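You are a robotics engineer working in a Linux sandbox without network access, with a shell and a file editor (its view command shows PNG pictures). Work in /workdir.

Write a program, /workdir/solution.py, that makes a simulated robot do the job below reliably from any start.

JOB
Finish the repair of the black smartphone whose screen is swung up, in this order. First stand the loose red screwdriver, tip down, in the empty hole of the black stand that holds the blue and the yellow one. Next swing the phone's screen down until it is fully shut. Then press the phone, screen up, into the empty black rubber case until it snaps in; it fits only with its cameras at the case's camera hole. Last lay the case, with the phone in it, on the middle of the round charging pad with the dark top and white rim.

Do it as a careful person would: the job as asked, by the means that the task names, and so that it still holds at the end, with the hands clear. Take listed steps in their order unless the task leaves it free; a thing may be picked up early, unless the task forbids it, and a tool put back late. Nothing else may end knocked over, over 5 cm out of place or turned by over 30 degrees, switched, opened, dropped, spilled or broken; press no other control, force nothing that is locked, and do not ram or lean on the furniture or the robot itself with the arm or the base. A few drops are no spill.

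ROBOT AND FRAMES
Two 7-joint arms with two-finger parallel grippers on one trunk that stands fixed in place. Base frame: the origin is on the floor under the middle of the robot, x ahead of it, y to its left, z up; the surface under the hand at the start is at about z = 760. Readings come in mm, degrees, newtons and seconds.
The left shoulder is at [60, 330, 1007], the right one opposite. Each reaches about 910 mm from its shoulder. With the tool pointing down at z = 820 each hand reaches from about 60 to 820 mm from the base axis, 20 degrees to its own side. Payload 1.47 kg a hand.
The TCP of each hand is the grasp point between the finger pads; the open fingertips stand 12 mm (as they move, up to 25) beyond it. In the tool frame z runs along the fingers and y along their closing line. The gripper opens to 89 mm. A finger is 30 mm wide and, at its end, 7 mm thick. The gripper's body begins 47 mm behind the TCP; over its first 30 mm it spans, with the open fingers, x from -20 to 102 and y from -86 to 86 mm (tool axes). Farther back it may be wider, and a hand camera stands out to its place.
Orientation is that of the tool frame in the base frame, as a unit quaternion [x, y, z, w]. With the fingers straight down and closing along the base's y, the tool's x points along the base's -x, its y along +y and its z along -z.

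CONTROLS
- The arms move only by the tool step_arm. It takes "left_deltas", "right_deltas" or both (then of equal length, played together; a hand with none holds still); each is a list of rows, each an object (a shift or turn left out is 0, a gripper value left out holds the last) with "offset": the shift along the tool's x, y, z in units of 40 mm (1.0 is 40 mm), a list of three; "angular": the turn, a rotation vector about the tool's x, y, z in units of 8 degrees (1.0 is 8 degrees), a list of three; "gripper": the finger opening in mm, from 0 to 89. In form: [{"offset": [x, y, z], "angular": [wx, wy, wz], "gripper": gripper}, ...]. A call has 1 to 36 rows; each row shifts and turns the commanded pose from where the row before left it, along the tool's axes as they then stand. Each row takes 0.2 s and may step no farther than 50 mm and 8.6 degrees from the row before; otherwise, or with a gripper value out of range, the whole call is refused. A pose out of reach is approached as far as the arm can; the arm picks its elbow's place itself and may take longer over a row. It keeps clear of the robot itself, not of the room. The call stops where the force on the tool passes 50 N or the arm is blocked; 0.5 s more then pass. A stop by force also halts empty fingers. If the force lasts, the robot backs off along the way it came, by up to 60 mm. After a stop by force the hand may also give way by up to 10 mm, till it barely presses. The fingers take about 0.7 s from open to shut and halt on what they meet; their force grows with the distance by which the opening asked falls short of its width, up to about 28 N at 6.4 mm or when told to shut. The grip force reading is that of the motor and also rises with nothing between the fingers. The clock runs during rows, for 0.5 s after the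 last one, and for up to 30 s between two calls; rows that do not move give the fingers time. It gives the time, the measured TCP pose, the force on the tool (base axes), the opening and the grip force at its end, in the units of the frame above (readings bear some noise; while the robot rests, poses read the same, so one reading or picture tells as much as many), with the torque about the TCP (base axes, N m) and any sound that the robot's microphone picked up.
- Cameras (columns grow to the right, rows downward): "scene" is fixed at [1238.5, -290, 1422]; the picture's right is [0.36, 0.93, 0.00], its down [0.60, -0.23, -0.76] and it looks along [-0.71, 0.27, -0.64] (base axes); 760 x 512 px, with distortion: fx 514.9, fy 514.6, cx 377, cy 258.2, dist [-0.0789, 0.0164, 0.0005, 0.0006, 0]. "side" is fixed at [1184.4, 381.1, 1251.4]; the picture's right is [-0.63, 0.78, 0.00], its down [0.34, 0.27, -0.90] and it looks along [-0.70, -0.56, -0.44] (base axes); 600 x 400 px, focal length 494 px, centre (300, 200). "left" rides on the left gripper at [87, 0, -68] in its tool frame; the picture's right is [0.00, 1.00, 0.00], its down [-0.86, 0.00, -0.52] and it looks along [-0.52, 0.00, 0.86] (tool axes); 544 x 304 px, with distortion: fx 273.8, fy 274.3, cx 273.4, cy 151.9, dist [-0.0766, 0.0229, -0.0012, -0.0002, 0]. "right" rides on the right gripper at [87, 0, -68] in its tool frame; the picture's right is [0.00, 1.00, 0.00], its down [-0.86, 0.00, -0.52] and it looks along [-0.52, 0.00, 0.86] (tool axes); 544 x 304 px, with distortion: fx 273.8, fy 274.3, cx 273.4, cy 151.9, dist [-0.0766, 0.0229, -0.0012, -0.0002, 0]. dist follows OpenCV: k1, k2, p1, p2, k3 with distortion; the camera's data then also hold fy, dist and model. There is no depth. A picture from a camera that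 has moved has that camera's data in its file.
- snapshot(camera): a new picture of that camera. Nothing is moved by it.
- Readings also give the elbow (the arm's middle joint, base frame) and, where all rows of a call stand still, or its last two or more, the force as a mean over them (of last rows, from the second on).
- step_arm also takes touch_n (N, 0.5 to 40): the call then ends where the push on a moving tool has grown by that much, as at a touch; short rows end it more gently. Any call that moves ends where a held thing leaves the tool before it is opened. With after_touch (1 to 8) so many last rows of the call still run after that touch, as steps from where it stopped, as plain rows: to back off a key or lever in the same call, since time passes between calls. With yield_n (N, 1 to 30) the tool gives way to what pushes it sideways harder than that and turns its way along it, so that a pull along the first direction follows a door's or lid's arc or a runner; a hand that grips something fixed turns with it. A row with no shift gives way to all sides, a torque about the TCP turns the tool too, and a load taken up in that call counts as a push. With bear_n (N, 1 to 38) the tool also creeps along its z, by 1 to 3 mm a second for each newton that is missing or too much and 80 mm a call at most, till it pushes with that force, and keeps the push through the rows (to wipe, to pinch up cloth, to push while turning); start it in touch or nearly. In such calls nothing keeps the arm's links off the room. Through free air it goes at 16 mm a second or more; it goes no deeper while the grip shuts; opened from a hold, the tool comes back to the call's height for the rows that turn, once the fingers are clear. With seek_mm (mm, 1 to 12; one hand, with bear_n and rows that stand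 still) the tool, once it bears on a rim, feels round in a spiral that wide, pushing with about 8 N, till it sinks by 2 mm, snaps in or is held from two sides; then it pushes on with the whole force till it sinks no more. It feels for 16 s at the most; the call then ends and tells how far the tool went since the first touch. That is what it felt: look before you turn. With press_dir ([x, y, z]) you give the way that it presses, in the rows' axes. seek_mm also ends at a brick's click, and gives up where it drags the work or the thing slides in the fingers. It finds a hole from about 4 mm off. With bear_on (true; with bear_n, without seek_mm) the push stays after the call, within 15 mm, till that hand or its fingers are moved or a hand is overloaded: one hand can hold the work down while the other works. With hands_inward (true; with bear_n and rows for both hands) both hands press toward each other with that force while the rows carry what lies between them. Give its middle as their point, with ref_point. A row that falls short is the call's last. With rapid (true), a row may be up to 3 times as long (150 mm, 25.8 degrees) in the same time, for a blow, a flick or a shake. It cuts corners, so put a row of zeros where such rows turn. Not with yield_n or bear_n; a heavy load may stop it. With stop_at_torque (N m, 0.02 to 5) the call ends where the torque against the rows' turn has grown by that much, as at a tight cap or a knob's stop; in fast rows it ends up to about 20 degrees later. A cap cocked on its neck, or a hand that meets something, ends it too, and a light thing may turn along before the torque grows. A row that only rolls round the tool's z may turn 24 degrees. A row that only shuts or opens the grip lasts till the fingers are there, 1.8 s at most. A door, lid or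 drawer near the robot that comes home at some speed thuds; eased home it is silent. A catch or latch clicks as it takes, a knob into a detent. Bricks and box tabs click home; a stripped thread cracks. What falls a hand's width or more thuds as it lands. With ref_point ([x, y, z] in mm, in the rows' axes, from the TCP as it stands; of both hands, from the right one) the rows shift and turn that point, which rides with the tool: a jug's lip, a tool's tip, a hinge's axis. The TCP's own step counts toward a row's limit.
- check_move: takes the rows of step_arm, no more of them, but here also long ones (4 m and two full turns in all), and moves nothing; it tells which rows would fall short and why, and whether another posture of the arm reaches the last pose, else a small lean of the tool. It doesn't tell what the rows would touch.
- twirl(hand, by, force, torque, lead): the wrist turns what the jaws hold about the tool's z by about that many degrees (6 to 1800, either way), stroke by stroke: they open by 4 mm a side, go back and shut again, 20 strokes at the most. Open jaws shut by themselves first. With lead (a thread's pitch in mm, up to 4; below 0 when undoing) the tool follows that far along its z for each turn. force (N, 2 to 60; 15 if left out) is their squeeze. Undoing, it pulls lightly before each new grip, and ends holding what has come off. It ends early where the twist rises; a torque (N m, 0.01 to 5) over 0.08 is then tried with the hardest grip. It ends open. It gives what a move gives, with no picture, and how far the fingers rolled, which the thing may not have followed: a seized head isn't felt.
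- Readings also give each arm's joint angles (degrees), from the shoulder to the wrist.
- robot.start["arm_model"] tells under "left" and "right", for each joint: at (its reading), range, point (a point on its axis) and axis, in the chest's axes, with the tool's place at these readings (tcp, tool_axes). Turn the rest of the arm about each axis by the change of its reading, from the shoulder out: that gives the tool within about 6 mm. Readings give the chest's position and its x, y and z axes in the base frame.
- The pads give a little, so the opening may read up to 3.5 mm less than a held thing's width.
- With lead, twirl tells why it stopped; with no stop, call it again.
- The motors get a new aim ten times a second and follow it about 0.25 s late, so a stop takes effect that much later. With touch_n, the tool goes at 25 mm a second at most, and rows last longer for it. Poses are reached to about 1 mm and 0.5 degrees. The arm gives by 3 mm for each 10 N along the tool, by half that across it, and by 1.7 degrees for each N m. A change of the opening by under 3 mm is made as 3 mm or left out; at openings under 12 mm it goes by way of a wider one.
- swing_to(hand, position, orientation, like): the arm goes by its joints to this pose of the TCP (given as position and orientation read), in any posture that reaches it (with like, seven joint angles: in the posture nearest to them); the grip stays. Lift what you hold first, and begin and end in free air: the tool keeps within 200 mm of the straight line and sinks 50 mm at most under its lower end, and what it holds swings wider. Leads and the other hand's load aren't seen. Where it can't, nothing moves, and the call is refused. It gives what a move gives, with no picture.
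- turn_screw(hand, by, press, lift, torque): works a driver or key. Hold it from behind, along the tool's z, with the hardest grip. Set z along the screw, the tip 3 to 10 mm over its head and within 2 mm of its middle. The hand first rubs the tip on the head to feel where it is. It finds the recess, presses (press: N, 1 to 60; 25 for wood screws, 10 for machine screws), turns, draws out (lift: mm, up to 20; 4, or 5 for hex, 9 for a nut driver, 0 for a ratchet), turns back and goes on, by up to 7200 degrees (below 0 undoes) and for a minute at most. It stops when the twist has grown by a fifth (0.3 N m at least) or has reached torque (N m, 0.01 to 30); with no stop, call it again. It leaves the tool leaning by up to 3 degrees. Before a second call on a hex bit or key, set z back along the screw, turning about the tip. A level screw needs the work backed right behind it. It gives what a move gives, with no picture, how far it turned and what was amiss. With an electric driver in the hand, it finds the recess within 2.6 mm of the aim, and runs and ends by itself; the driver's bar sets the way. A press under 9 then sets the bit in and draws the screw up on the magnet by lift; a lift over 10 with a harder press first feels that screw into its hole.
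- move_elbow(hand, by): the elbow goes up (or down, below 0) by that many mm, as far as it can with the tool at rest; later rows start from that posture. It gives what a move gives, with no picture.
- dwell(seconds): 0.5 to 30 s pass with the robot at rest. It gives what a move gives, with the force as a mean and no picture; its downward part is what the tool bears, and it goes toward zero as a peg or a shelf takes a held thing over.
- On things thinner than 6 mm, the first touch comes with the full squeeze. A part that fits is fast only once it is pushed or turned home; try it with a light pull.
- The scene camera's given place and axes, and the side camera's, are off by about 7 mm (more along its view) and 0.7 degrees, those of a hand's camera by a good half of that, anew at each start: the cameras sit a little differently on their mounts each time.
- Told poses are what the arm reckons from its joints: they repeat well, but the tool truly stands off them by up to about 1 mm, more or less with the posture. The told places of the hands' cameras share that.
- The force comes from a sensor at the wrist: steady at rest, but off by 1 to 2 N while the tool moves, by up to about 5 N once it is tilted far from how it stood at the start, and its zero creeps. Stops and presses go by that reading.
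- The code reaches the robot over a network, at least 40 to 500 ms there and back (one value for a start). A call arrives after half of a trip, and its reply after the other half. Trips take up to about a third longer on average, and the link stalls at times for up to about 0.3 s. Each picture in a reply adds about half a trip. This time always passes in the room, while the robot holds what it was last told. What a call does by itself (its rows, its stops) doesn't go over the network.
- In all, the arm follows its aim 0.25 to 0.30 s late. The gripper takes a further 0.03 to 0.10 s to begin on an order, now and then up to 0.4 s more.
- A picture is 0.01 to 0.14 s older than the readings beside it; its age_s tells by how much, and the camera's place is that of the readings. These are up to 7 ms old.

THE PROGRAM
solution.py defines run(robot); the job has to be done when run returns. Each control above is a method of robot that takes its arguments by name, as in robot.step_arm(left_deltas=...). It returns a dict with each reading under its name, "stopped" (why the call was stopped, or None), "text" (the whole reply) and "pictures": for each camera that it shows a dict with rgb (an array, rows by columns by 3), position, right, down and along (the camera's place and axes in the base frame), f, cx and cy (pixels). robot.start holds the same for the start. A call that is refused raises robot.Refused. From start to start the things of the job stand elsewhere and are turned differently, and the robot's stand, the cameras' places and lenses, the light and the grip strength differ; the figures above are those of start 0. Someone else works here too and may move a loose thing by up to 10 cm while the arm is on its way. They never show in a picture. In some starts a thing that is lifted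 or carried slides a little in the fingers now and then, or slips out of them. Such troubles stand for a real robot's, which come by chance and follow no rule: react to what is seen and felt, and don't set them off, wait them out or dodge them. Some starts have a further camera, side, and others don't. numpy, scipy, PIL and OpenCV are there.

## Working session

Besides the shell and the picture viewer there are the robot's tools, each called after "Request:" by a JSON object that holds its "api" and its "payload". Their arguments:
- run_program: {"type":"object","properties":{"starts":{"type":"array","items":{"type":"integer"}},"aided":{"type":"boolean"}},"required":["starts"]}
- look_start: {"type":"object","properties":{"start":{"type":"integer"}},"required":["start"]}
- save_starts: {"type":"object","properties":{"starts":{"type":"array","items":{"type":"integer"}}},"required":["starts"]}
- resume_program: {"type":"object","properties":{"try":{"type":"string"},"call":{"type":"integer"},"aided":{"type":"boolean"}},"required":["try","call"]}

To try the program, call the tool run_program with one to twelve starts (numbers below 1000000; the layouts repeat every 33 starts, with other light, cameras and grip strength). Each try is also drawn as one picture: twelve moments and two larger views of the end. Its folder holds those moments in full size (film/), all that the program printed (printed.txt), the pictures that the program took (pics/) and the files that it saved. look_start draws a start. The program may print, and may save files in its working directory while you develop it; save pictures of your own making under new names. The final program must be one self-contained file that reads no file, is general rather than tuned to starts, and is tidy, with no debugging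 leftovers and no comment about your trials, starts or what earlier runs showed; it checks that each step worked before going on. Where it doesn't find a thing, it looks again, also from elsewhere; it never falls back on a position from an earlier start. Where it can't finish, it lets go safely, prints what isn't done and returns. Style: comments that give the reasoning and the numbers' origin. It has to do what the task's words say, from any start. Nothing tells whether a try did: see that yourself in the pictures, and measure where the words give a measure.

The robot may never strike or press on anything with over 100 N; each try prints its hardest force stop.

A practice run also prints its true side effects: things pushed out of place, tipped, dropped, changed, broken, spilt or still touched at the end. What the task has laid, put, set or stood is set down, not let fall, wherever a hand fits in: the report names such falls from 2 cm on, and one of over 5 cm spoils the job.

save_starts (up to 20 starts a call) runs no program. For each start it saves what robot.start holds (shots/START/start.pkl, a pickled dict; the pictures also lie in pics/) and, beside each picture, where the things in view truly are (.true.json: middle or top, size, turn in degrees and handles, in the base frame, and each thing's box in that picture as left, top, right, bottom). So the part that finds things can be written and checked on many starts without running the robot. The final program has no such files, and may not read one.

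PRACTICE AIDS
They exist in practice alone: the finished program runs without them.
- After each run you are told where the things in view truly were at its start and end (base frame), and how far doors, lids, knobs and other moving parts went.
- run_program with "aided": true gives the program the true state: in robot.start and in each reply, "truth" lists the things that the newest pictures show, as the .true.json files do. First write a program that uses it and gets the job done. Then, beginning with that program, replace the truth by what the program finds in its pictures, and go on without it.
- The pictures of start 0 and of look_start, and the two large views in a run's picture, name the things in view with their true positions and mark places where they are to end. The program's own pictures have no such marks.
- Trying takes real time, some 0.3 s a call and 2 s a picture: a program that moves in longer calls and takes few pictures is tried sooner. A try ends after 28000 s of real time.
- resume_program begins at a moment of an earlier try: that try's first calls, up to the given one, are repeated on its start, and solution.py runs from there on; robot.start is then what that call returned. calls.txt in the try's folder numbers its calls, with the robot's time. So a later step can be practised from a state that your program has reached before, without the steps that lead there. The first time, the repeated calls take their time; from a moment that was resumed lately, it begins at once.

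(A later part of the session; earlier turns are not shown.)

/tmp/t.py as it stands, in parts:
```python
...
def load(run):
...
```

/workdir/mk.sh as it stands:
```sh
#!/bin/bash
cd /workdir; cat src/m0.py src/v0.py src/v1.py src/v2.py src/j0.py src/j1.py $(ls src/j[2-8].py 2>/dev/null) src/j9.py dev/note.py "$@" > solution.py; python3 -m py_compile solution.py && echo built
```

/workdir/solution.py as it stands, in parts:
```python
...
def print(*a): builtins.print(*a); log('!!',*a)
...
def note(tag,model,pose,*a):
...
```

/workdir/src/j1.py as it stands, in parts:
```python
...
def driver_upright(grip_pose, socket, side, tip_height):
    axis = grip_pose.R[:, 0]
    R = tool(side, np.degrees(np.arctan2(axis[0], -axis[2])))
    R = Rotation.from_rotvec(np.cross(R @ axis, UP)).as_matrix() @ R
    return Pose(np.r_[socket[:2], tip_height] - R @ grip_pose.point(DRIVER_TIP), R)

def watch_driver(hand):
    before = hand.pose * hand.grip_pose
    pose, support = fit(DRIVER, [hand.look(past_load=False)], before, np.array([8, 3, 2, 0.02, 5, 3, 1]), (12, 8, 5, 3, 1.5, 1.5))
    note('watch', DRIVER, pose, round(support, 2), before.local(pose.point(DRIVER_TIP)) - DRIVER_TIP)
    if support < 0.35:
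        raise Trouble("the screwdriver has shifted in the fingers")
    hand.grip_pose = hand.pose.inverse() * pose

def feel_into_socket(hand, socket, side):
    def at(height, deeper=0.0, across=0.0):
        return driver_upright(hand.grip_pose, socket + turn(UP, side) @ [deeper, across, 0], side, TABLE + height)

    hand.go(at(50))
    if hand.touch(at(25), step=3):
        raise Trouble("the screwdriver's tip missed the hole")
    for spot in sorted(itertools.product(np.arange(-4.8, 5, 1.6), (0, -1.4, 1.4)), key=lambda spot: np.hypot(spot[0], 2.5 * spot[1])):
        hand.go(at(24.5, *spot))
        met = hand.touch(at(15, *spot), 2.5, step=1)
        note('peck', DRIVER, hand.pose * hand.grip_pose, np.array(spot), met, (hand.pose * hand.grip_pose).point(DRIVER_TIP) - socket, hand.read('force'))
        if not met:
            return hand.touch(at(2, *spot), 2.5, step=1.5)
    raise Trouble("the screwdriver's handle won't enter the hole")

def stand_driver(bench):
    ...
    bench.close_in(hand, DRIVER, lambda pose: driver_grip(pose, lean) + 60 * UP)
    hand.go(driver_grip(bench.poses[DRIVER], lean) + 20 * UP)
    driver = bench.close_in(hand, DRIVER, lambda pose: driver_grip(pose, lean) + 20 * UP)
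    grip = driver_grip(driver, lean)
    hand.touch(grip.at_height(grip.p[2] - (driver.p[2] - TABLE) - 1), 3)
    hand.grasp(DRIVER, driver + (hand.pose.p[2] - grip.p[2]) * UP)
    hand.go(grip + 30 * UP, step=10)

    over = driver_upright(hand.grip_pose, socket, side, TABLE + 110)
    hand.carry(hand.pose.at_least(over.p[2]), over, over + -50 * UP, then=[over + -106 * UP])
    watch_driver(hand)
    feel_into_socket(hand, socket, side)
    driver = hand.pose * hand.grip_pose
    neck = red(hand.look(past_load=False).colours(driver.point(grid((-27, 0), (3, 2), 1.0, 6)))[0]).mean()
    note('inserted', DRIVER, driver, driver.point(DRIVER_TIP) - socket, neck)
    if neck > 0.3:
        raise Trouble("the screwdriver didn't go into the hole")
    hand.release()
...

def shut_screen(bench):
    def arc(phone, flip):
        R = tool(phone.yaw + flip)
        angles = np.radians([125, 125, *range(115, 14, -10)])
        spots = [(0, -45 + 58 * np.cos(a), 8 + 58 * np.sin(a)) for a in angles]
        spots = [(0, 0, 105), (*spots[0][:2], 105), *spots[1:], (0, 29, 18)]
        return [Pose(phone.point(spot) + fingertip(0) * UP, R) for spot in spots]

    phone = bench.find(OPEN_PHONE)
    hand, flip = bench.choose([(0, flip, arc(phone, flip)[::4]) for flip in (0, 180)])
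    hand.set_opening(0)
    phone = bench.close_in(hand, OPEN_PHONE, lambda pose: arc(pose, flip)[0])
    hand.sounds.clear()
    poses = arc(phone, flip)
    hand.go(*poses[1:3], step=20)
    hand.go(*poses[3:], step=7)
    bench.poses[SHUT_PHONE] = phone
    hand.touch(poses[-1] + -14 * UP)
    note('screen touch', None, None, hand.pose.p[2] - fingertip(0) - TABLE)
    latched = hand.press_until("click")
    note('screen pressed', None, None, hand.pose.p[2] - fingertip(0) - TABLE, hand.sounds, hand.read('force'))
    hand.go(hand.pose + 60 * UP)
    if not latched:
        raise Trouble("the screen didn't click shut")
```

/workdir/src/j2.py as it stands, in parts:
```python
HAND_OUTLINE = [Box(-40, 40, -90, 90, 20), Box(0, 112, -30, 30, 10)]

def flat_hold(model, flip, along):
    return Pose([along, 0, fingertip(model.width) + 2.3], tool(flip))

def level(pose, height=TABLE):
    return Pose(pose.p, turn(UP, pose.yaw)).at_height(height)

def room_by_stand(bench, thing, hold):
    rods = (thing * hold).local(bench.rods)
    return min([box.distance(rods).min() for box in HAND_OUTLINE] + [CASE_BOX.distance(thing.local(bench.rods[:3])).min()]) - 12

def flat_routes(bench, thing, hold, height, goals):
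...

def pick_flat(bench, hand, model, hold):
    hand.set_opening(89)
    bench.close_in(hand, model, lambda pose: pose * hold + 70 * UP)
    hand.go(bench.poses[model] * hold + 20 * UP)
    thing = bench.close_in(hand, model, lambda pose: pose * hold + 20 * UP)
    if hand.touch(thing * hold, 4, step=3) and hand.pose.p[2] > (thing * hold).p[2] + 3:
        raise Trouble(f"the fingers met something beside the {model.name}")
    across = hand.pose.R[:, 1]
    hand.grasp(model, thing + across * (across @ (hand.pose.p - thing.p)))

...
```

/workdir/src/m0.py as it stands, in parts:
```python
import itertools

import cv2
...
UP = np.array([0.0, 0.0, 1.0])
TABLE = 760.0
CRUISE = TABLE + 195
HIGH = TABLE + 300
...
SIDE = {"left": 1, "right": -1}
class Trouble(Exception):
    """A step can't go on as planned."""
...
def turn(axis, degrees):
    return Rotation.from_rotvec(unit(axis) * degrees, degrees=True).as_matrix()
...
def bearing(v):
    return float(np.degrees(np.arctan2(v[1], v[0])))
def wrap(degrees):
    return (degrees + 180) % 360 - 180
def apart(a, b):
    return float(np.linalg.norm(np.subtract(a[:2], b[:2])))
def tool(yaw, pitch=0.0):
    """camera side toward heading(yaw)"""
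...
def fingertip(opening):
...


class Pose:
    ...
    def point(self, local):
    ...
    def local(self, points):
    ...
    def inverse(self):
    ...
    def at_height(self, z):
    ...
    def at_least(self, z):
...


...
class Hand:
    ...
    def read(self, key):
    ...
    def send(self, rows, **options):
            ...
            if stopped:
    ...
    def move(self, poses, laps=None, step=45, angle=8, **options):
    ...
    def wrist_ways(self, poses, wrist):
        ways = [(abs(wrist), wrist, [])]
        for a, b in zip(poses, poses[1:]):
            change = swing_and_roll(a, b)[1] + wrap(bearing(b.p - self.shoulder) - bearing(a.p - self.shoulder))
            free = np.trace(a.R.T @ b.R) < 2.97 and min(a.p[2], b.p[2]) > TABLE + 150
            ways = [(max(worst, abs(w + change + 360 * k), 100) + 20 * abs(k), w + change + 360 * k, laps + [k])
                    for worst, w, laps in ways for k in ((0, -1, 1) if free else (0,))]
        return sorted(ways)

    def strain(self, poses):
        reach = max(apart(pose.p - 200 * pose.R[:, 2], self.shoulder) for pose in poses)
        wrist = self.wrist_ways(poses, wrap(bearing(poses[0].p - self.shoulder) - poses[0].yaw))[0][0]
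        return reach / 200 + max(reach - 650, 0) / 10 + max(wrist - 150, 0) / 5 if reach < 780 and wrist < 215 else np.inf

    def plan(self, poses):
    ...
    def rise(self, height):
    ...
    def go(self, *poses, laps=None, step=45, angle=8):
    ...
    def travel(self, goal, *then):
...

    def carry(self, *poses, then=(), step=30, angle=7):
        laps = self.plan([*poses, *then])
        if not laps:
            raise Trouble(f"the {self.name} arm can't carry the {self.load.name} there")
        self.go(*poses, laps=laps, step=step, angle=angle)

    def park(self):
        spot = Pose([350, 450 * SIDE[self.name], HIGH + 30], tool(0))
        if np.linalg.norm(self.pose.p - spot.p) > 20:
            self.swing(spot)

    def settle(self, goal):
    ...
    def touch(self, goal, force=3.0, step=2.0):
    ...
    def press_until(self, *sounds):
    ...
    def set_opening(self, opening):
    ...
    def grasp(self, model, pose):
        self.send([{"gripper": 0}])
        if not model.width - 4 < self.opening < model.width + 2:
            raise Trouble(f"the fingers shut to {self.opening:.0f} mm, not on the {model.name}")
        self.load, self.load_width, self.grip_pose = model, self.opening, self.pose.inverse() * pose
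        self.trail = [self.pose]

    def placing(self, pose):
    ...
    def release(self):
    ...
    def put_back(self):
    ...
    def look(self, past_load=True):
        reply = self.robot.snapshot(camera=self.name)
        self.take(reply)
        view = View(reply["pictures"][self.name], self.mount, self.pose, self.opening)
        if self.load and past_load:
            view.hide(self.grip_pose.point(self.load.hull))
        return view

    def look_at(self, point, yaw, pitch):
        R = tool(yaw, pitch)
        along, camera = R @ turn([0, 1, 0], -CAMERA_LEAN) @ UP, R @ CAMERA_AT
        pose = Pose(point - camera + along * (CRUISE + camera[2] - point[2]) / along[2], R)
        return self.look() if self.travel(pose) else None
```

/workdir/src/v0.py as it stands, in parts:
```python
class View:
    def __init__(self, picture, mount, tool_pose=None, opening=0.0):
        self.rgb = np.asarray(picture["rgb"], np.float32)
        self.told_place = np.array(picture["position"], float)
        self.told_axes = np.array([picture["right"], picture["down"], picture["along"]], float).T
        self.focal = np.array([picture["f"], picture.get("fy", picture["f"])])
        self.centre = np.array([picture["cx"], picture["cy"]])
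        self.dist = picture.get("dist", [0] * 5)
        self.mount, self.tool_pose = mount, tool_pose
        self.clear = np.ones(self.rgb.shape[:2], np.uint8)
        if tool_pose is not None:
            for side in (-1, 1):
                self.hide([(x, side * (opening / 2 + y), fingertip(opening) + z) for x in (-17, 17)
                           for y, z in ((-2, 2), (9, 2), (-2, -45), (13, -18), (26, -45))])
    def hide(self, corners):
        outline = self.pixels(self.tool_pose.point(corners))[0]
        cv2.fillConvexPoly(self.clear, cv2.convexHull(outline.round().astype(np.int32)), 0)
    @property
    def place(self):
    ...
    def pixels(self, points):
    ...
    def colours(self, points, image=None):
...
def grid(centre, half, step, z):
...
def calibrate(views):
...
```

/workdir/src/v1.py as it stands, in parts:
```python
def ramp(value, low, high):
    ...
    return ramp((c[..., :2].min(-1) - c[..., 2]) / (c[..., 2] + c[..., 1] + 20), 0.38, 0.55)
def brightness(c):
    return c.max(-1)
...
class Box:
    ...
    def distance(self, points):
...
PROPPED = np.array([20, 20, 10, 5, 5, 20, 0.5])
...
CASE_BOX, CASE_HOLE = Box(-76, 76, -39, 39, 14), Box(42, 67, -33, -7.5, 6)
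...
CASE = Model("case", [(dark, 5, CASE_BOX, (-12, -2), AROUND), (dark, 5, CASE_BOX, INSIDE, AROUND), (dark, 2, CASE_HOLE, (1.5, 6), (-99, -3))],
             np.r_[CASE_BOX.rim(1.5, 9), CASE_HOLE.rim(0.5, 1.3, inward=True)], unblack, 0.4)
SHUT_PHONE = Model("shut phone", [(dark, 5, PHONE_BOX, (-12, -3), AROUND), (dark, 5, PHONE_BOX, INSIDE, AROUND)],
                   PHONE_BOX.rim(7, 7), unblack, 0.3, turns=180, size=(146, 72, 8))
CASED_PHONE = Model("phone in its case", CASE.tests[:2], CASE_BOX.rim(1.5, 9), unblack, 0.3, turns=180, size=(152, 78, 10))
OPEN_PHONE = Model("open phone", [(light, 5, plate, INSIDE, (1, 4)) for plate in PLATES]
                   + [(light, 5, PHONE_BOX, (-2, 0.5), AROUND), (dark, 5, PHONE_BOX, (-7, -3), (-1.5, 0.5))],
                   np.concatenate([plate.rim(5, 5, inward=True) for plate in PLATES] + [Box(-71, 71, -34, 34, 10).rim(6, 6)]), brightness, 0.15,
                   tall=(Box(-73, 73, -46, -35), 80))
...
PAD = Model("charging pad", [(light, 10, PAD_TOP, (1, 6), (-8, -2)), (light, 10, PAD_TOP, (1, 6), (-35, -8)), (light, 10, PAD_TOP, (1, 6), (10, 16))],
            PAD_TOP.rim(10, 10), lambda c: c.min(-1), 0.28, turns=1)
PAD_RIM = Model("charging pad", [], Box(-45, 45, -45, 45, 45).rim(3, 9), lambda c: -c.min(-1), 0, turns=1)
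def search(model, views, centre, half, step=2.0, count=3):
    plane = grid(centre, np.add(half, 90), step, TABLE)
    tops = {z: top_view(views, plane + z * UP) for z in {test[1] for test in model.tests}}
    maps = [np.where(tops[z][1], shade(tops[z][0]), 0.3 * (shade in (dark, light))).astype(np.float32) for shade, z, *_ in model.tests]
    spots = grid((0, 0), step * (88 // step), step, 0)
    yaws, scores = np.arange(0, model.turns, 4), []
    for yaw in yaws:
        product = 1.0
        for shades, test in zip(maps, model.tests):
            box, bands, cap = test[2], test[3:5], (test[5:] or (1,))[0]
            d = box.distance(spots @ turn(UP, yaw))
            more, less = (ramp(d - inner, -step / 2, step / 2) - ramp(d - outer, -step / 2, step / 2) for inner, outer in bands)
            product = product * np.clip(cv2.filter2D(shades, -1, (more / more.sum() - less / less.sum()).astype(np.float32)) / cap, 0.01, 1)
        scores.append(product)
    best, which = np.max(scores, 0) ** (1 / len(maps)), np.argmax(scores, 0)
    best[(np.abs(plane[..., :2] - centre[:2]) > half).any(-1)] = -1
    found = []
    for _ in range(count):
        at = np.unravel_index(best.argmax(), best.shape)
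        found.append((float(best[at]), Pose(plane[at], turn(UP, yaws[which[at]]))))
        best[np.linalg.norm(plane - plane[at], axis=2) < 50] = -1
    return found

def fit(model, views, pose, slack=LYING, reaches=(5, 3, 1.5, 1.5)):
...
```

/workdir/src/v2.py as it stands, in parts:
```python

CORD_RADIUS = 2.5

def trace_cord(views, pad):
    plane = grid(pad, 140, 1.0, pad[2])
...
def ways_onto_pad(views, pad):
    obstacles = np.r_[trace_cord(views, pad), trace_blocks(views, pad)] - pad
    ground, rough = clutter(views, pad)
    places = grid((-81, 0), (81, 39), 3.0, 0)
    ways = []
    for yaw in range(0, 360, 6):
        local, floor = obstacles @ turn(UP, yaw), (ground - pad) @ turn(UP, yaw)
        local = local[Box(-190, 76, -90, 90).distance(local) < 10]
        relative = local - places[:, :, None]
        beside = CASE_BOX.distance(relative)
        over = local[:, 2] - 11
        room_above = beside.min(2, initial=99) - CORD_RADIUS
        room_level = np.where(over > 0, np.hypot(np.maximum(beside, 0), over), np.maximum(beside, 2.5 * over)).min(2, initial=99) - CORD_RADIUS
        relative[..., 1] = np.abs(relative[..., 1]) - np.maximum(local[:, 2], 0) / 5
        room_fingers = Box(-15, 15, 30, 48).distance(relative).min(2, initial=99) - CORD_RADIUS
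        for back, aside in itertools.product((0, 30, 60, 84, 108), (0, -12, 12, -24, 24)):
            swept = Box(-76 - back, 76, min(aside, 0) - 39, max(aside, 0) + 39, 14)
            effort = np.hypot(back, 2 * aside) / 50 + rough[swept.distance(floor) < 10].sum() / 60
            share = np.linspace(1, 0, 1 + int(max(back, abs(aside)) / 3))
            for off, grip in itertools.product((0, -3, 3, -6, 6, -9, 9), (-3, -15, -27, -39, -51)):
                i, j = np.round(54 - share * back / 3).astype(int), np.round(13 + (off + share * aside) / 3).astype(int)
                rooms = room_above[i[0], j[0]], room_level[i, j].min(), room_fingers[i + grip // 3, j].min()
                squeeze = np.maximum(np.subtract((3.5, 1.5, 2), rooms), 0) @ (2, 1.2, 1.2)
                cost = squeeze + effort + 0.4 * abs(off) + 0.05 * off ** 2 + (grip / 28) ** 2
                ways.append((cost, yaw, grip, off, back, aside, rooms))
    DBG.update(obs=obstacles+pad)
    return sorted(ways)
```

```bash
cd /workdir; python - <<'EOF'
s=open('src/m0.py').read()
s=s.replace("import itertools\n","import copy\nimport itertools\n")
s=s.replace('''        reach = max(apart(pose.p - 200 * pose.R[:, 2], self.shoulder) for pose in poses)
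''','''        reaches = [apart(pose.p - 200 * pose.R[:, 2], self.shoulder) for pose in poses]
        reach = max(reaches)
''')
s=s.replace("return reach / 200 + max(reach - 650, 0) / 10 + max(wrist - 150, 0) / 5 if reach < 780 and wrist < 215 else np.inf",
"""if reach > 780 or wrist > 215:
            return np.inf
        return reach / 200 + max(reach - 650, 0) / 10 + max(300 - min(reaches), 0) / 25 + max(wrist - 150, 0) / 5""")
a=s.index("    def carry(self"); b=s.index("    def park(self")
s=s[:a]+s[b:]
s=s.replace('''        self.send([{"gripper": 0}])
        if not model.width - 4 < self.opening < model.width + 2:
            raise Trouble(f"the fingers shut to {self.opening:.0f} mm, not on the {model.name}")
''','''        before = self.opening
        self.set_opening(0)
        if not model.width - 4 < self.opening < model.width + 2:
            trouble = Trouble(f"the fingers shut to {self.opening:.0f} mm, not on the {model.name}")
            self.set_opening(min(before, 89))
            raise trouble
''')
s=s.replace('''        return self.look() if self.travel(pose) else None''','''        if not self.travel(pose):
            return None
        if self.opening < 80:
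            self.set_opening(89)
        return self.look()''')
s=s.replace('''        if self.load and past_load:
            view.hide(self.grip_pose.point(self.load.hull))
        return view
''','''        return view.without((self.pose * self.grip_pose).point(self.load.hull)) if self.load and past_load else view
''')
open('src/m0.py','w').write(s)

s=open('src/v0.py').read()
s=s.replace('''                self.hide([(x, side * (opening / 2 + y), fingertip(opening) + z) for x in (-17, 17)
                           for y, z in ((-2, 2), (9, 2), (-2, -45), (13, -18), (26, -45))])
    def hide(self, corners):
        outline = self.pixels(self.tool_pose.point(corners))[0]
        cv2.fillConvexPoly(self.clear, cv2.convexHull(outline.round().astype(np.int32)), 0)
''','''                self.hide(tool_pose.point([(x, side * (opening / 2 + y), fingertip(opening) + z) for x in (-17, 17)
                                           for y, z in ((-2, 2), (9, 2), (-2, -45), (13, -18), (26, -45))]))
    def hide(self, corners):
        cv2.fillConvexPoly(self.clear, cv2.convexHull(self.pixels(corners)[0].round().astype(np.int32)), 0)
    def without(self, corners):
        view = copy.copy(self)
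        if corners is not None:
            view.clear = self.clear.copy()
            view.hide(corners)
        return view
''')
open('src/v0.py','w').write(s)

s=open('src/v1.py').read()
s=s.replace("plane = grid(centre, np.add(half, 90), step, TABLE)","plane = grid(centre, np.add(half, 90), step, centre[2])")
s=s.replace("def brightness(c):","def green(c):\n    return ramp(c[..., 1] - np.maximum(c[..., 0], c[..., 2]), 25, 50)\ndef brightness(c):")
open('src/v1.py','w').write(s)
EOF
cat > src/j0.py <<'EOF'

def like(model, pose, before):
    """Of a symmetric thing's two poses, the one nearer to how it lay before."""
    flipped = model.turns == 180 and abs(wrap(pose.yaw - before.yaw)) > 90
    return Pose(pose.p, pose.R @ turn(UP, 180 * flipped))

def recognise(model, views, near, half):
    score, pose = search(model, views, near.p, half, count=1)[0]
    pose, support = fit(model, views, like(model, pose, near), model.slack)
    if model.width > 50:
        propped, better = fit(model, views, pose, PROPPED, (8, 5, 3, 1.5, 1.5))
        if better > support + 0.1 and TABLE - 1 < propped.p[2] < TABLE + 30:
            pose, support = propped, better
    note('recognise', model, pose, len(views), round(score, 2), round(support, 2))
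    return pose, score * support


class Bench:
    def __init__(self, robot):
        readings = dict(robot.start)
        self.hands = [Hand(robot, name, readings) for name in SIDE]
        self.surveys = []
        self.poses = {}
        self.close_views = []
        self.rods = None
        self.ways = None
        self.way = None
        self.attempt = 0
        self.survey([View(robot.start["pictures"][hand.name], hand.mount, hand.pose, hand.opening) for hand in self.hands])

    def survey(self, views):
        shift_x, shift_y, twist = ((0, 0, 0), (60, -70, 35), (-40, 80, -35))[len(self.surveys) % 3]
        for hand in self.hands:
            if self.surveys:
                self.make_room(hand)
            side = SIDE[hand.name]
            for x, y, z, yaw, pitch in ((420, 220, 25, -90, 0), (490, 200, 25, -15, 25), (400, 200, 25, 20, 10), (440, 200, -40, 90, 0)):
                if hand.travel(Pose([x + shift_x, (y + shift_y) * side, HIGH + z], tool((yaw + twist) * side, pitch))):
                    views.append(hand.look())
            if not self.surveys:
                calibrate([view for view in views if view.mount is hand.mount])
            hand.park()
        self.surveys.append(views)
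        return views

    def make_room(self, hand):
        for other in self.hands:
            if other is not hand:
                other.park()

    def hands_near(self, point):
        return sorted(self.hands, key=lambda hand: apart(point, hand.shoulder))

    def look_closely(self, point, twist=0):
        for hand in self.hands_near(point):
            self.make_room(hand)
            outward, views = bearing(point - hand.shoulder) + twist, []
            first = 1 if wrap(hand.pose.yaw - outward) > 0 else -1
            for yaw, pitch in ((60, 20), (-60, 20), (0, 10), (130, 0), (-130, 0)):
                view = hand.look_at(point, outward + first * yaw, pitch) if len(views) < 2 else None
                views += [view] if view else []
            if len(views) == 2:
                return views
        return []

    def inspect(self, model, guess, hidden=None, twist=0):
        before = self.poses.get(model)
        for _ in range(2):
            self.close_views = self.look_closely(guess.p, twist)
            if not self.close_views:
                return None
            pose, rating = recognise(model, [view.without(hidden) for view in self.close_views], guess, 115)
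            expected = before and apart(pose.p, before.p) < 25 and abs(wrap(pose.yaw - before.yaw)) < 15
            if rating < model.enough * (0.6 if expected else 1):
                return None
            if apart(pose.p, guess.p) < 40:
                break
            guess = pose
        self.poses[model] = like(model, pose, before or pose)
        return self.poses[model]

    def guesses(self, model, hidden):
        known = [self.poses[model]] if model in self.poses else []
        yield from known * 2
        for views in ([] if known else self.surveys) + [None, None]:
            views = [view.without(hidden) for view in views or self.survey([])]
            ranked = []
            for score, pose in search(model, views, np.array([540, 0, TABLE]), (300, 700), 2.5):
                nearest = sorted(views, key=lambda view: apart(view.place, pose.p))[:4]
                ranked.append((score * fit(model, nearest, pose, model.slack)[1], pose))
                note('guess', model, pose, round(score, 2), round(ranked[-1][0], 2))
            yield from (pose for rank, pose in sorted(ranked, key=lambda entry: -entry[0]) if rank > model.enough / 3)

    def find(self, model, hidden=None):
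        for guess, twist in zip(self.guesses(model, hidden), itertools.cycle((0, 35, -35))):
            pose = self.inspect(model, guess, hidden, twist)
            if pose:
                return pose
        raise Trouble(f"the {model.name} is nowhere to be seen")

    def choose(self, options):
        ranked = sorted(((cost + hand.strain(poses), hand, option, poses) for cost, option, poses in options for hand in self.hands),
                        key=lambda entry: entry[0])
        ranked = [entry for entry in ranked if entry[0] < np.inf][:16]
        skip = self.attempt // 2
        for cost, hand, option, poses in ranked[skip:] + ranked[:skip]:
            self.make_room(hand)
            note('choose', None, None, hand.name, cost)
            if hand.travel(*poses):
                return hand, option
        raise Trouble("neither arm reaches")

    def close_in(self, hand, model, hover, hidden=None):
        for _ in range(3):
            before, view = self.poses[model], hand.look().without(hidden)
            pose, support = fit(model, [view], before)
            note('close_in', model, pose, round(support, 2))
            if support < 0.5 or apart(pose.p, before.p) > 6:
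                raise Trouble(f"the {model.name} is not where it was")
            self.poses[model] = pose
            if apart(pose.p, before.p) < 2.5:
                return pose
            hand.go(hover(pose))
        raise Trouble(f"the {model.name} doesn't lie still")


EOF
python - <<'EOF'
s=open('/workdir/src/j1.py').read()
a=s.index("    over = driver_upright(hand.grip_pose, socket, side, TABLE + 110)\n    hand.carry"); b=s.index("    watch_driver(hand)\n")
s=s[:a]+"    side = carry_to_socket(hand, socket, sorted(sides, key=lambda other: other != side))\n"+s[b:]
s=s.replace("def feel_into_socket(",'''def carry_to_socket(hand, socket, sides):
    for side, tilt_last in itertools.product(sides, (False, True)):
        over = driver_upright(hand.grip_pose, socket, side, TABLE + 110)
        poses = [hand.pose.at_least(over.p[2]), *[Pose(over.p + 30 * UP, tool(side))] * tilt_last, over, over + -50 * UP]
        laps = hand.plan([*poses, over + -106 * UP])
        if laps:
            hand.go(*poses, laps=laps, step=30, angle=7)
            return side
    raise Trouble(f"the {hand.name} arm can't carry the screwdriver to the stand")

def feel_into_socket(''')
a=s.index("def shut_screen")
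s=s[:a]+'''def screen_arc(phone, flip):
    R = tool(phone.yaw + flip)
    spots = [(0, -45 + 58 * np.cos(a), 8 + 58 * np.sin(a)) for a in np.radians(np.arange(125, 14, -10))]
    spots = [(0, 0, 105), (*spots[0][:2], 105), *spots, (0, 29, 18)]
    return [Pose(phone.point(spot) + fingertip(0) * UP, R) for spot in spots]

def shut_screen(bench):
    lowered = bench.poses.get(SHUT_PHONE)
    phone = lowered and not bench.inspect(OPEN_PHONE, lowered) and bench.inspect(SHUT_PHONE, lowered)
    is_up = not phone
    phone = phone or bench.find(OPEN_PHONE)
    hand, flip = bench.choose([(0, flip, screen_arc(phone, flip)[::7]) for flip in (0, 180)])
    hand.set_opening(0)
    if is_up:
        phone = bench.close_in(hand, OPEN_PHONE, lambda pose: screen_arc(pose, flip)[0])
        hand.sounds.clear()
        hand.go(*screen_arc(phone, flip)[1:3], step=20)
        hand.go(*screen_arc(phone, flip)[3:], step=7)
        bench.poses[SHUT_PHONE] = phone
    latch = screen_arc(phone, flip)[-1]
    hand.go(latch, step=20)
    hand.touch(latch + -14 * UP)
    note('screen touch', None, None, hand.pose.p[2] - fingertip(0) - TABLE, hand.sounds)
    latched = hand.press_until("click") or (not is_up and hand.pose.p[2] < latch.p[2] - 9)
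    note('screen pressed', None, None, hand.pose.p[2] - fingertip(0) - TABLE, hand.sounds, hand.read('force'))
    hand.go(latch + 60 * UP)
    if not latched:
        raise Trouble("the screen didn't click shut")

'''
open('/workdir/src/j1.py','w').write(s)

s=open('/workdir/src/j2.py').read()
s=s.replace("HAND_OUTLINE = [Box(-40, 40, -90, 90, 20), Box(0, 112, -30, 30, 10)]","HAND_OUTLINE = [Box(-22, 22, -88, 88, 10), Box(-40, 112, -42, 42, 20)]")
s=s.replace('''    return min([box.distance(rods).min() for box in HAND_OUTLINE] + [CASE_BOX.distance(thing.local(bench.rods[:3])).min()]) - 12''',
'''    return min([(box.distance(rods) - np.repeat([12, 4], 3)).min() for box in HAND_OUTLINE]
               + [CASE_BOX.distance(thing.local(bench.rods[:3])).min() - 12])''')
a=s.index("def pick_flat")
s=s[:a]+'''def pick_flat(bench, hand, model, hold, hidden=None):
    hand.set_opening(89)
    bench.close_in(hand, model, lambda pose: pose * hold + 70 * UP, hidden)
    hand.go(bench.poses[model] * hold + 20 * UP)
    thing = bench.close_in(hand, model, lambda pose: pose * hold + 20 * UP, hidden)
    if hand.touch(thing * hold, 4, step=3) and hand.pose.p[2] > (thing * hold).p[2] + 3.5:
        raise Trouble(f"the fingers met something beside the {model.name}")
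    across = hand.pose.R[:, 1]
    hand.grasp(model, thing + across * (across @ (hand.pose.p - thing.p)))

def watch_phone(hand, reaches, least):
    before = hand.pose * hand.grip_pose
    pose, support = fit(SHUT_PHONE, [hand.look(past_load=False)], before, np.array([20, 1, 0.02, 0.02, 0.02, 1, 0.5]), reaches)
    note('watch', hand.load, pose, round(support, 2), before.local(pose.p))
    if support < 0.35:
        raise Trouble("the phone has shifted in the fingers")
    if apart(pose.point([73, 0, 0]), before.point([73, 0, 0])) > least:
        hand.grip_pose = hand.pose.inverse() * pose

def lower_into_case(bench, phone, case):
    options = []
    for flip in (0, 180):
        hold = flat_hold(SHUT_PHONE, flip, -2)
        peeks = []
        for side in (-1, 1):
            spots = [Pose(case.point(hold.R @ [14, side * y, -30]), case.R) for y in (36, 28, 20, 12)]
            peeks.append(next((spot for spot in spots if room_by_stand(bench, spot, hold) > 3), spots[-1]))
        peeks.sort(key=lambda pose: apart(pose.p, phone.p))
        options += [(cost, (hold, route), poses) for cost, route, poses in flat_routes(bench, phone, hold, TABLE + 30, [*peeks, case + 8 * UP])]
    hand, (hold, (start, via, *peeks, _)) = bench.choose(options)
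    pick_flat(bench, hand, SHUT_PHONE, hold, case.point(CASED_PHONE.hull))
    watch_phone(hand, (4, 2, 1.5, 1.5), 0)
    hand.go(hand.placing(start), step=10)
    for way in ([via], [case + 25 * UP]):
        hand.go(*map(hand.placing, [*way, peeks[0]]), step=30, angle=7)
        views = [hand.look()]
        hand.go(hand.placing(peeks[1]), step=20)
        views.append(hand.look())
        seen, support = fit(CASED_PHONE, views, case, reaches=(6, 4, 2, 1.5, 1.5))
        note('peek', CASE, seen, round(support, 2), case.local(seen.p), wrap(seen.yaw - case.yaw))
        if support < 0.7:
            raise Trouble("the case is not where it was")
        case = bench.poses[CASE] = level(seen)
        watch_phone(hand, (10, 6, 3, 1.5, 1.5), 1.8)
        hand.go(hand.placing(case + 14 * UP), step=10)
        hand.settle(hand.placing(case + 14 * UP))
        hand.touch(hand.placing(case + 4 * UP), 2.5, step=1.5)
        note('rise', SHUT_PHONE, hand.pose * hand.grip_pose, (hand.pose * hand.grip_pose).p - case.p)
        if (hand.pose * hand.grip_pose).p[2] < TABLE + 9:
            break
    hand.release()
    bench.poses[SHUT_PHONE] = case
    hand.go(hand.pose + 35 * UP, step=20)
    return hand, hold

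def press_home(bench, hand, hold):
    case = bench.poses[CASE]
    for along in (0, 0, 40, -40):
        if along or hand.opening < 30:
            hand.set_opening(89)
            hand.go(case * hold + 25 * UP)
            hand.touch(case * hold, 4, step=3)
            hand.set_opening(0)
            hand.set_opening(89)
            hand.go(case * hold + 40 * UP)
        hand.set_opening(20)
        spot = case * Pose([along, 0, fingertip(20)], hold.R)
        hand.go(spot + 24 * UP)
        met = hand.touch(spot + 5 * UP, step=1.5)
        note('top', SHUT_PHONE, case, hand.pose.p[2] - spot.p[2], hand.sounds)
        snapped = met and hand.press_until("snap")
        note('pressed', SHUT_PHONE, case, hand.pose.p[2] - spot.p[2], hand.sounds, hand.read('force'))
        hand.go(spot + 50 * UP)
        if snapped or not met:
            return snapped
    raise Trouble("the phone doesn't snap in")

def case_phone(bench):
    case, phone = bench.poses.get(CASE), bench.poses[SHUT_PHONE]
    if case and apart(case.p, phone.p) < 120:
        case = bench.inspect(CASE, case) or case
        phone = bench.inspect(SHUT_PHONE, phone, case.point(CASED_PHONE.hull))
    else:
        case = bench.find(CASE)
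        phone = bench.find(SHUT_PHONE, case.point(CASED_PHONE.hull))
    if phone and apart(phone.p, case.p) > 12:
        hand, hold = lower_into_case(bench, phone, case)
    else:
        holds = [flat_hold(SHUT_PHONE, flip, -2) for flip in (0, 180)]
        hand, hold = bench.choose([(-min(room_by_stand(bench, case, hold), 15), hold, [case * hold + 70 * UP, case * hold]) for hold in holds])
    if not press_home(bench, hand, hold):
        bench.find(SHUT_PHONE, bench.poses[CASE].point(CASED_PHONE.hull))
        raise Trouble("the case is still empty")
    bench.poses[CASED_PHONE] = bench.poses[CASE]


def study_pad(bench):
    pad = bench.find(PAD)
    views, top = bench.close_views, pad.p + 10 * UP
    hand = bench.hands_near(top)[0]
    for yaw in (125, 0, -125):
        view = hand.look_at(top, bearing(top - hand.shoulder) + yaw, 0)
        views += [view] if view else []
    bench.poses[PAD] = fit(PAD, views, pad)[0]
    bench.ways = ways_onto_pad(views, bench.poses[PAD].p + 10 * UP)

def on_pad(pad, yaw, along, across, height=10):
    return Pose(pad.p + turn(UP, yaw) @ [along, across, height], turn(UP, yaw))

def slide_home(bench, hand, home):
    if apart((hand.pose * hand.grip_pose).p, home.p) > 3:
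        height = max((hand.pose * hand.grip_pose).p[2], home.p[2]) + 1.5
        hand.go(hand.placing(level(hand.pose * hand.grip_pose, height)), step=5, angle=2)
        met = hand.touch(hand.placing(home + 1.5 * UP), 4, step=4)
        note('slid', CASED_PHONE, hand.pose * hand.grip_pose, met, (hand.pose * hand.grip_pose).p - home.p, hand.read('force'))
        hand.touch(hand.pose.at_height(hand.placing(home).p[2] - 1), 2.5, step=1)
    bench.poses[CASED_PHONE] = level(hand.pose * hand.grip_pose, home.p[2])
    hand.release()
    hand.go(hand.pose + 60 * UP, step=15)

def carry_to_pad(bench, case):
    pad, options = bench.poses[PAD], []
    for way, flip in itertools.product(bench.ways, (0, 180)):
        hold = flat_hold(CASED_PHONE, flip, way.grip)
        entry, home = on_pad(pad, way.yaw, -way.back, way.off + way.aside), on_pad(pad, way.yaw, 0, way.off)
        peeks = [on_pad(pad, way.yaw, -25 * hold.R[0, 0] - way.grip, y, way.height) for y in (-80, 80)]
        peek = max(peeks, key=lambda pose: min(room_by_stand(bench, pose, hold), 20) * 20 - apart(pose.p, case.p))
        options += [(way.cost + cost, (way, hold, route), poses)
                    for cost, route, poses in flat_routes(bench, case, hold, TABLE + 42, [peek, entry.at_height(peek.p[2]), entry, home])]
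    hand, (way, hold, (start, via, peek, above, entry, home)) = bench.choose(options)
    note('way', None, None, [round(float(x), 1) for x in way], round(hold.yaw), hand.name, [start, via, peek, above, home], hold)
    bench.way = way, hold
    pick_flat(bench, hand, CASED_PHONE, hold)
    hand.go(hand.placing(start), step=10)
    hand.go(hand.placing(via), hand.placing(peek), step=30, angle=7)
    seen, support = fit(PAD, [hand.look()], pad)
    note('peek', PAD, seen, support, seen.p - pad.p)
    if support < 0.4 or apart(seen.p, pad.p) > 5:
        bench.ways = None
        raise Trouble("the pad is not where it was")
    hand.go(hand.placing(above), step=25)
    met = hand.touch(hand.placing(entry + -0.5 * UP), 2.5, step=3)
    note('down', CASED_PHONE, hand.pose * hand.grip_pose, met, (hand.pose * hand.grip_pose).p - entry.p, hand.read('force'))
    slide_home(bench, hand, home)

def shift_on_pad(bench, case):
    way, hold = bench.way
    home = on_pad(bench.poses[PAD], way.yaw, 0, way.off)
    hand, _ = bench.choose([(0, None, [case * hold + 70 * UP, case * hold, home * hold])])
    pick_flat(bench, hand, CASED_PHONE, hold)
    slide_home(bench, hand, home)

def lies_on_middle(bench, case):
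    views = bench.close_views
    pad, support = fit(PAD_RIM, [view.without(case.point(CASED_PHONE.hull)) for view in views], bench.poses[PAD], reaches=(10, 6, 3, 1.5))
    if support > 0.4:
        bench.poses[PAD] = pad
    charging = max(green(view.colours(case.point(grid((0, 0), 22, 1.0, 10)))[0]).sum() for view in views)
    note('laid', CASED_PHONE, case, np.degrees(np.arccos(case.R[2, 2])), 'green', charging)
    note('pad', PAD, pad, support, case.local(pad.p))
    return charging > 60 and apart(case.p, bench.poses[PAD].p) < 12 and case.R[2, 2] > np.cos(np.radians(4))

def lay_on_pad(bench):
    if not bench.ways:
        study_pad(bench)
    case = bench.find(CASED_PHONE)
    if not (bench.way and CASE_BOX.distance(case.local(bench.poses[PAD].p)) < 36 and bench.attempt != 3):
        carry_to_pad(bench, case)
    elif lies_on_middle(bench, case):
        return
    else:
        shift_on_pad(bench, case)
    if not lies_on_middle(bench, bench.find(CASED_PHONE)):
        raise Trouble("the case isn't flat on the middle of the pad")
'''
open('/workdir/src/j2.py','w').write(s)

s=open('/workdir/src/v2.py').read()
s=s.replace("CORD_RADIUS = 2.5\n","CORD_RADIUS = 2.5\nWay = collections.namedtuple(\"Way\", \"cost yaw grip off back aside height\")\n")
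s=s.replace("    ways = []\n    for yaw in range(0, 360, 6):","    height = np.clip(obstacles[:, 2].max(initial=0) + 17, 42, 60)\n    ways = []\n    for yaw in range(0, 360, 6):")
s=s.replace("ways.append((cost, yaw, grip, off, back, aside, rooms))","ways.append(Way(cost, yaw, grip, off, back, aside, height))")
s=s.replace("    return sorted(ways)","    return [min(way for way in ways if way.yaw // 30 == sector) for sector in range(12)]")
open('/workdir/src/v2.py','w').write(s)
s=open('/workdir/src/m0.py').read()
s=s.replace("import copy\n","import collections\nimport copy\n")
open('/workdir/src/m0.py','w').write(s)
EOF
cat > src/j9.py <<'EOF'

def let_go(bench):
    for hand in bench.hands:
        if hand.holds:
            try:
                hand.put_back()
            except Trouble:
                if hand.holds:
                    hand.move([hand.pose.at_height(TABLE + 10)], step=3, touch_n=3)
        if hand.load:
            bench.poses[hand.load] = level(hand.pose * hand.grip_pose)
            hand.release()
        hand.rise(CRUISE)


STEPS = [("stand the red screwdriver in its hole", stand_driver), ("shut the phone's screen", shut_screen),
         ("press the phone into its case", case_phone), ("lay the case on the charging pad", lay_on_pad)]

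def run(robot):
    bench = Bench(robot)
    for number, (name, step) in enumerate(STEPS):
        for bench.attempt in range(6):
            try:
                step(bench)
                break
            except (Trouble, robot.Refused) as trouble:
                print(f"Trying to {name}: {trouble}.")
                let_go(bench)
        else:
            print("Not done: " + "; ".join(name for name, _ in STEPS[number:]) + ".")
            break
    for hand in bench.hands:
        hand.park()
EOF
./mk.sh; python -c "import solution" ; rm -f log.txt; python -m pyflakes solution.py 2>/dev/null | head
```

```text
built
```

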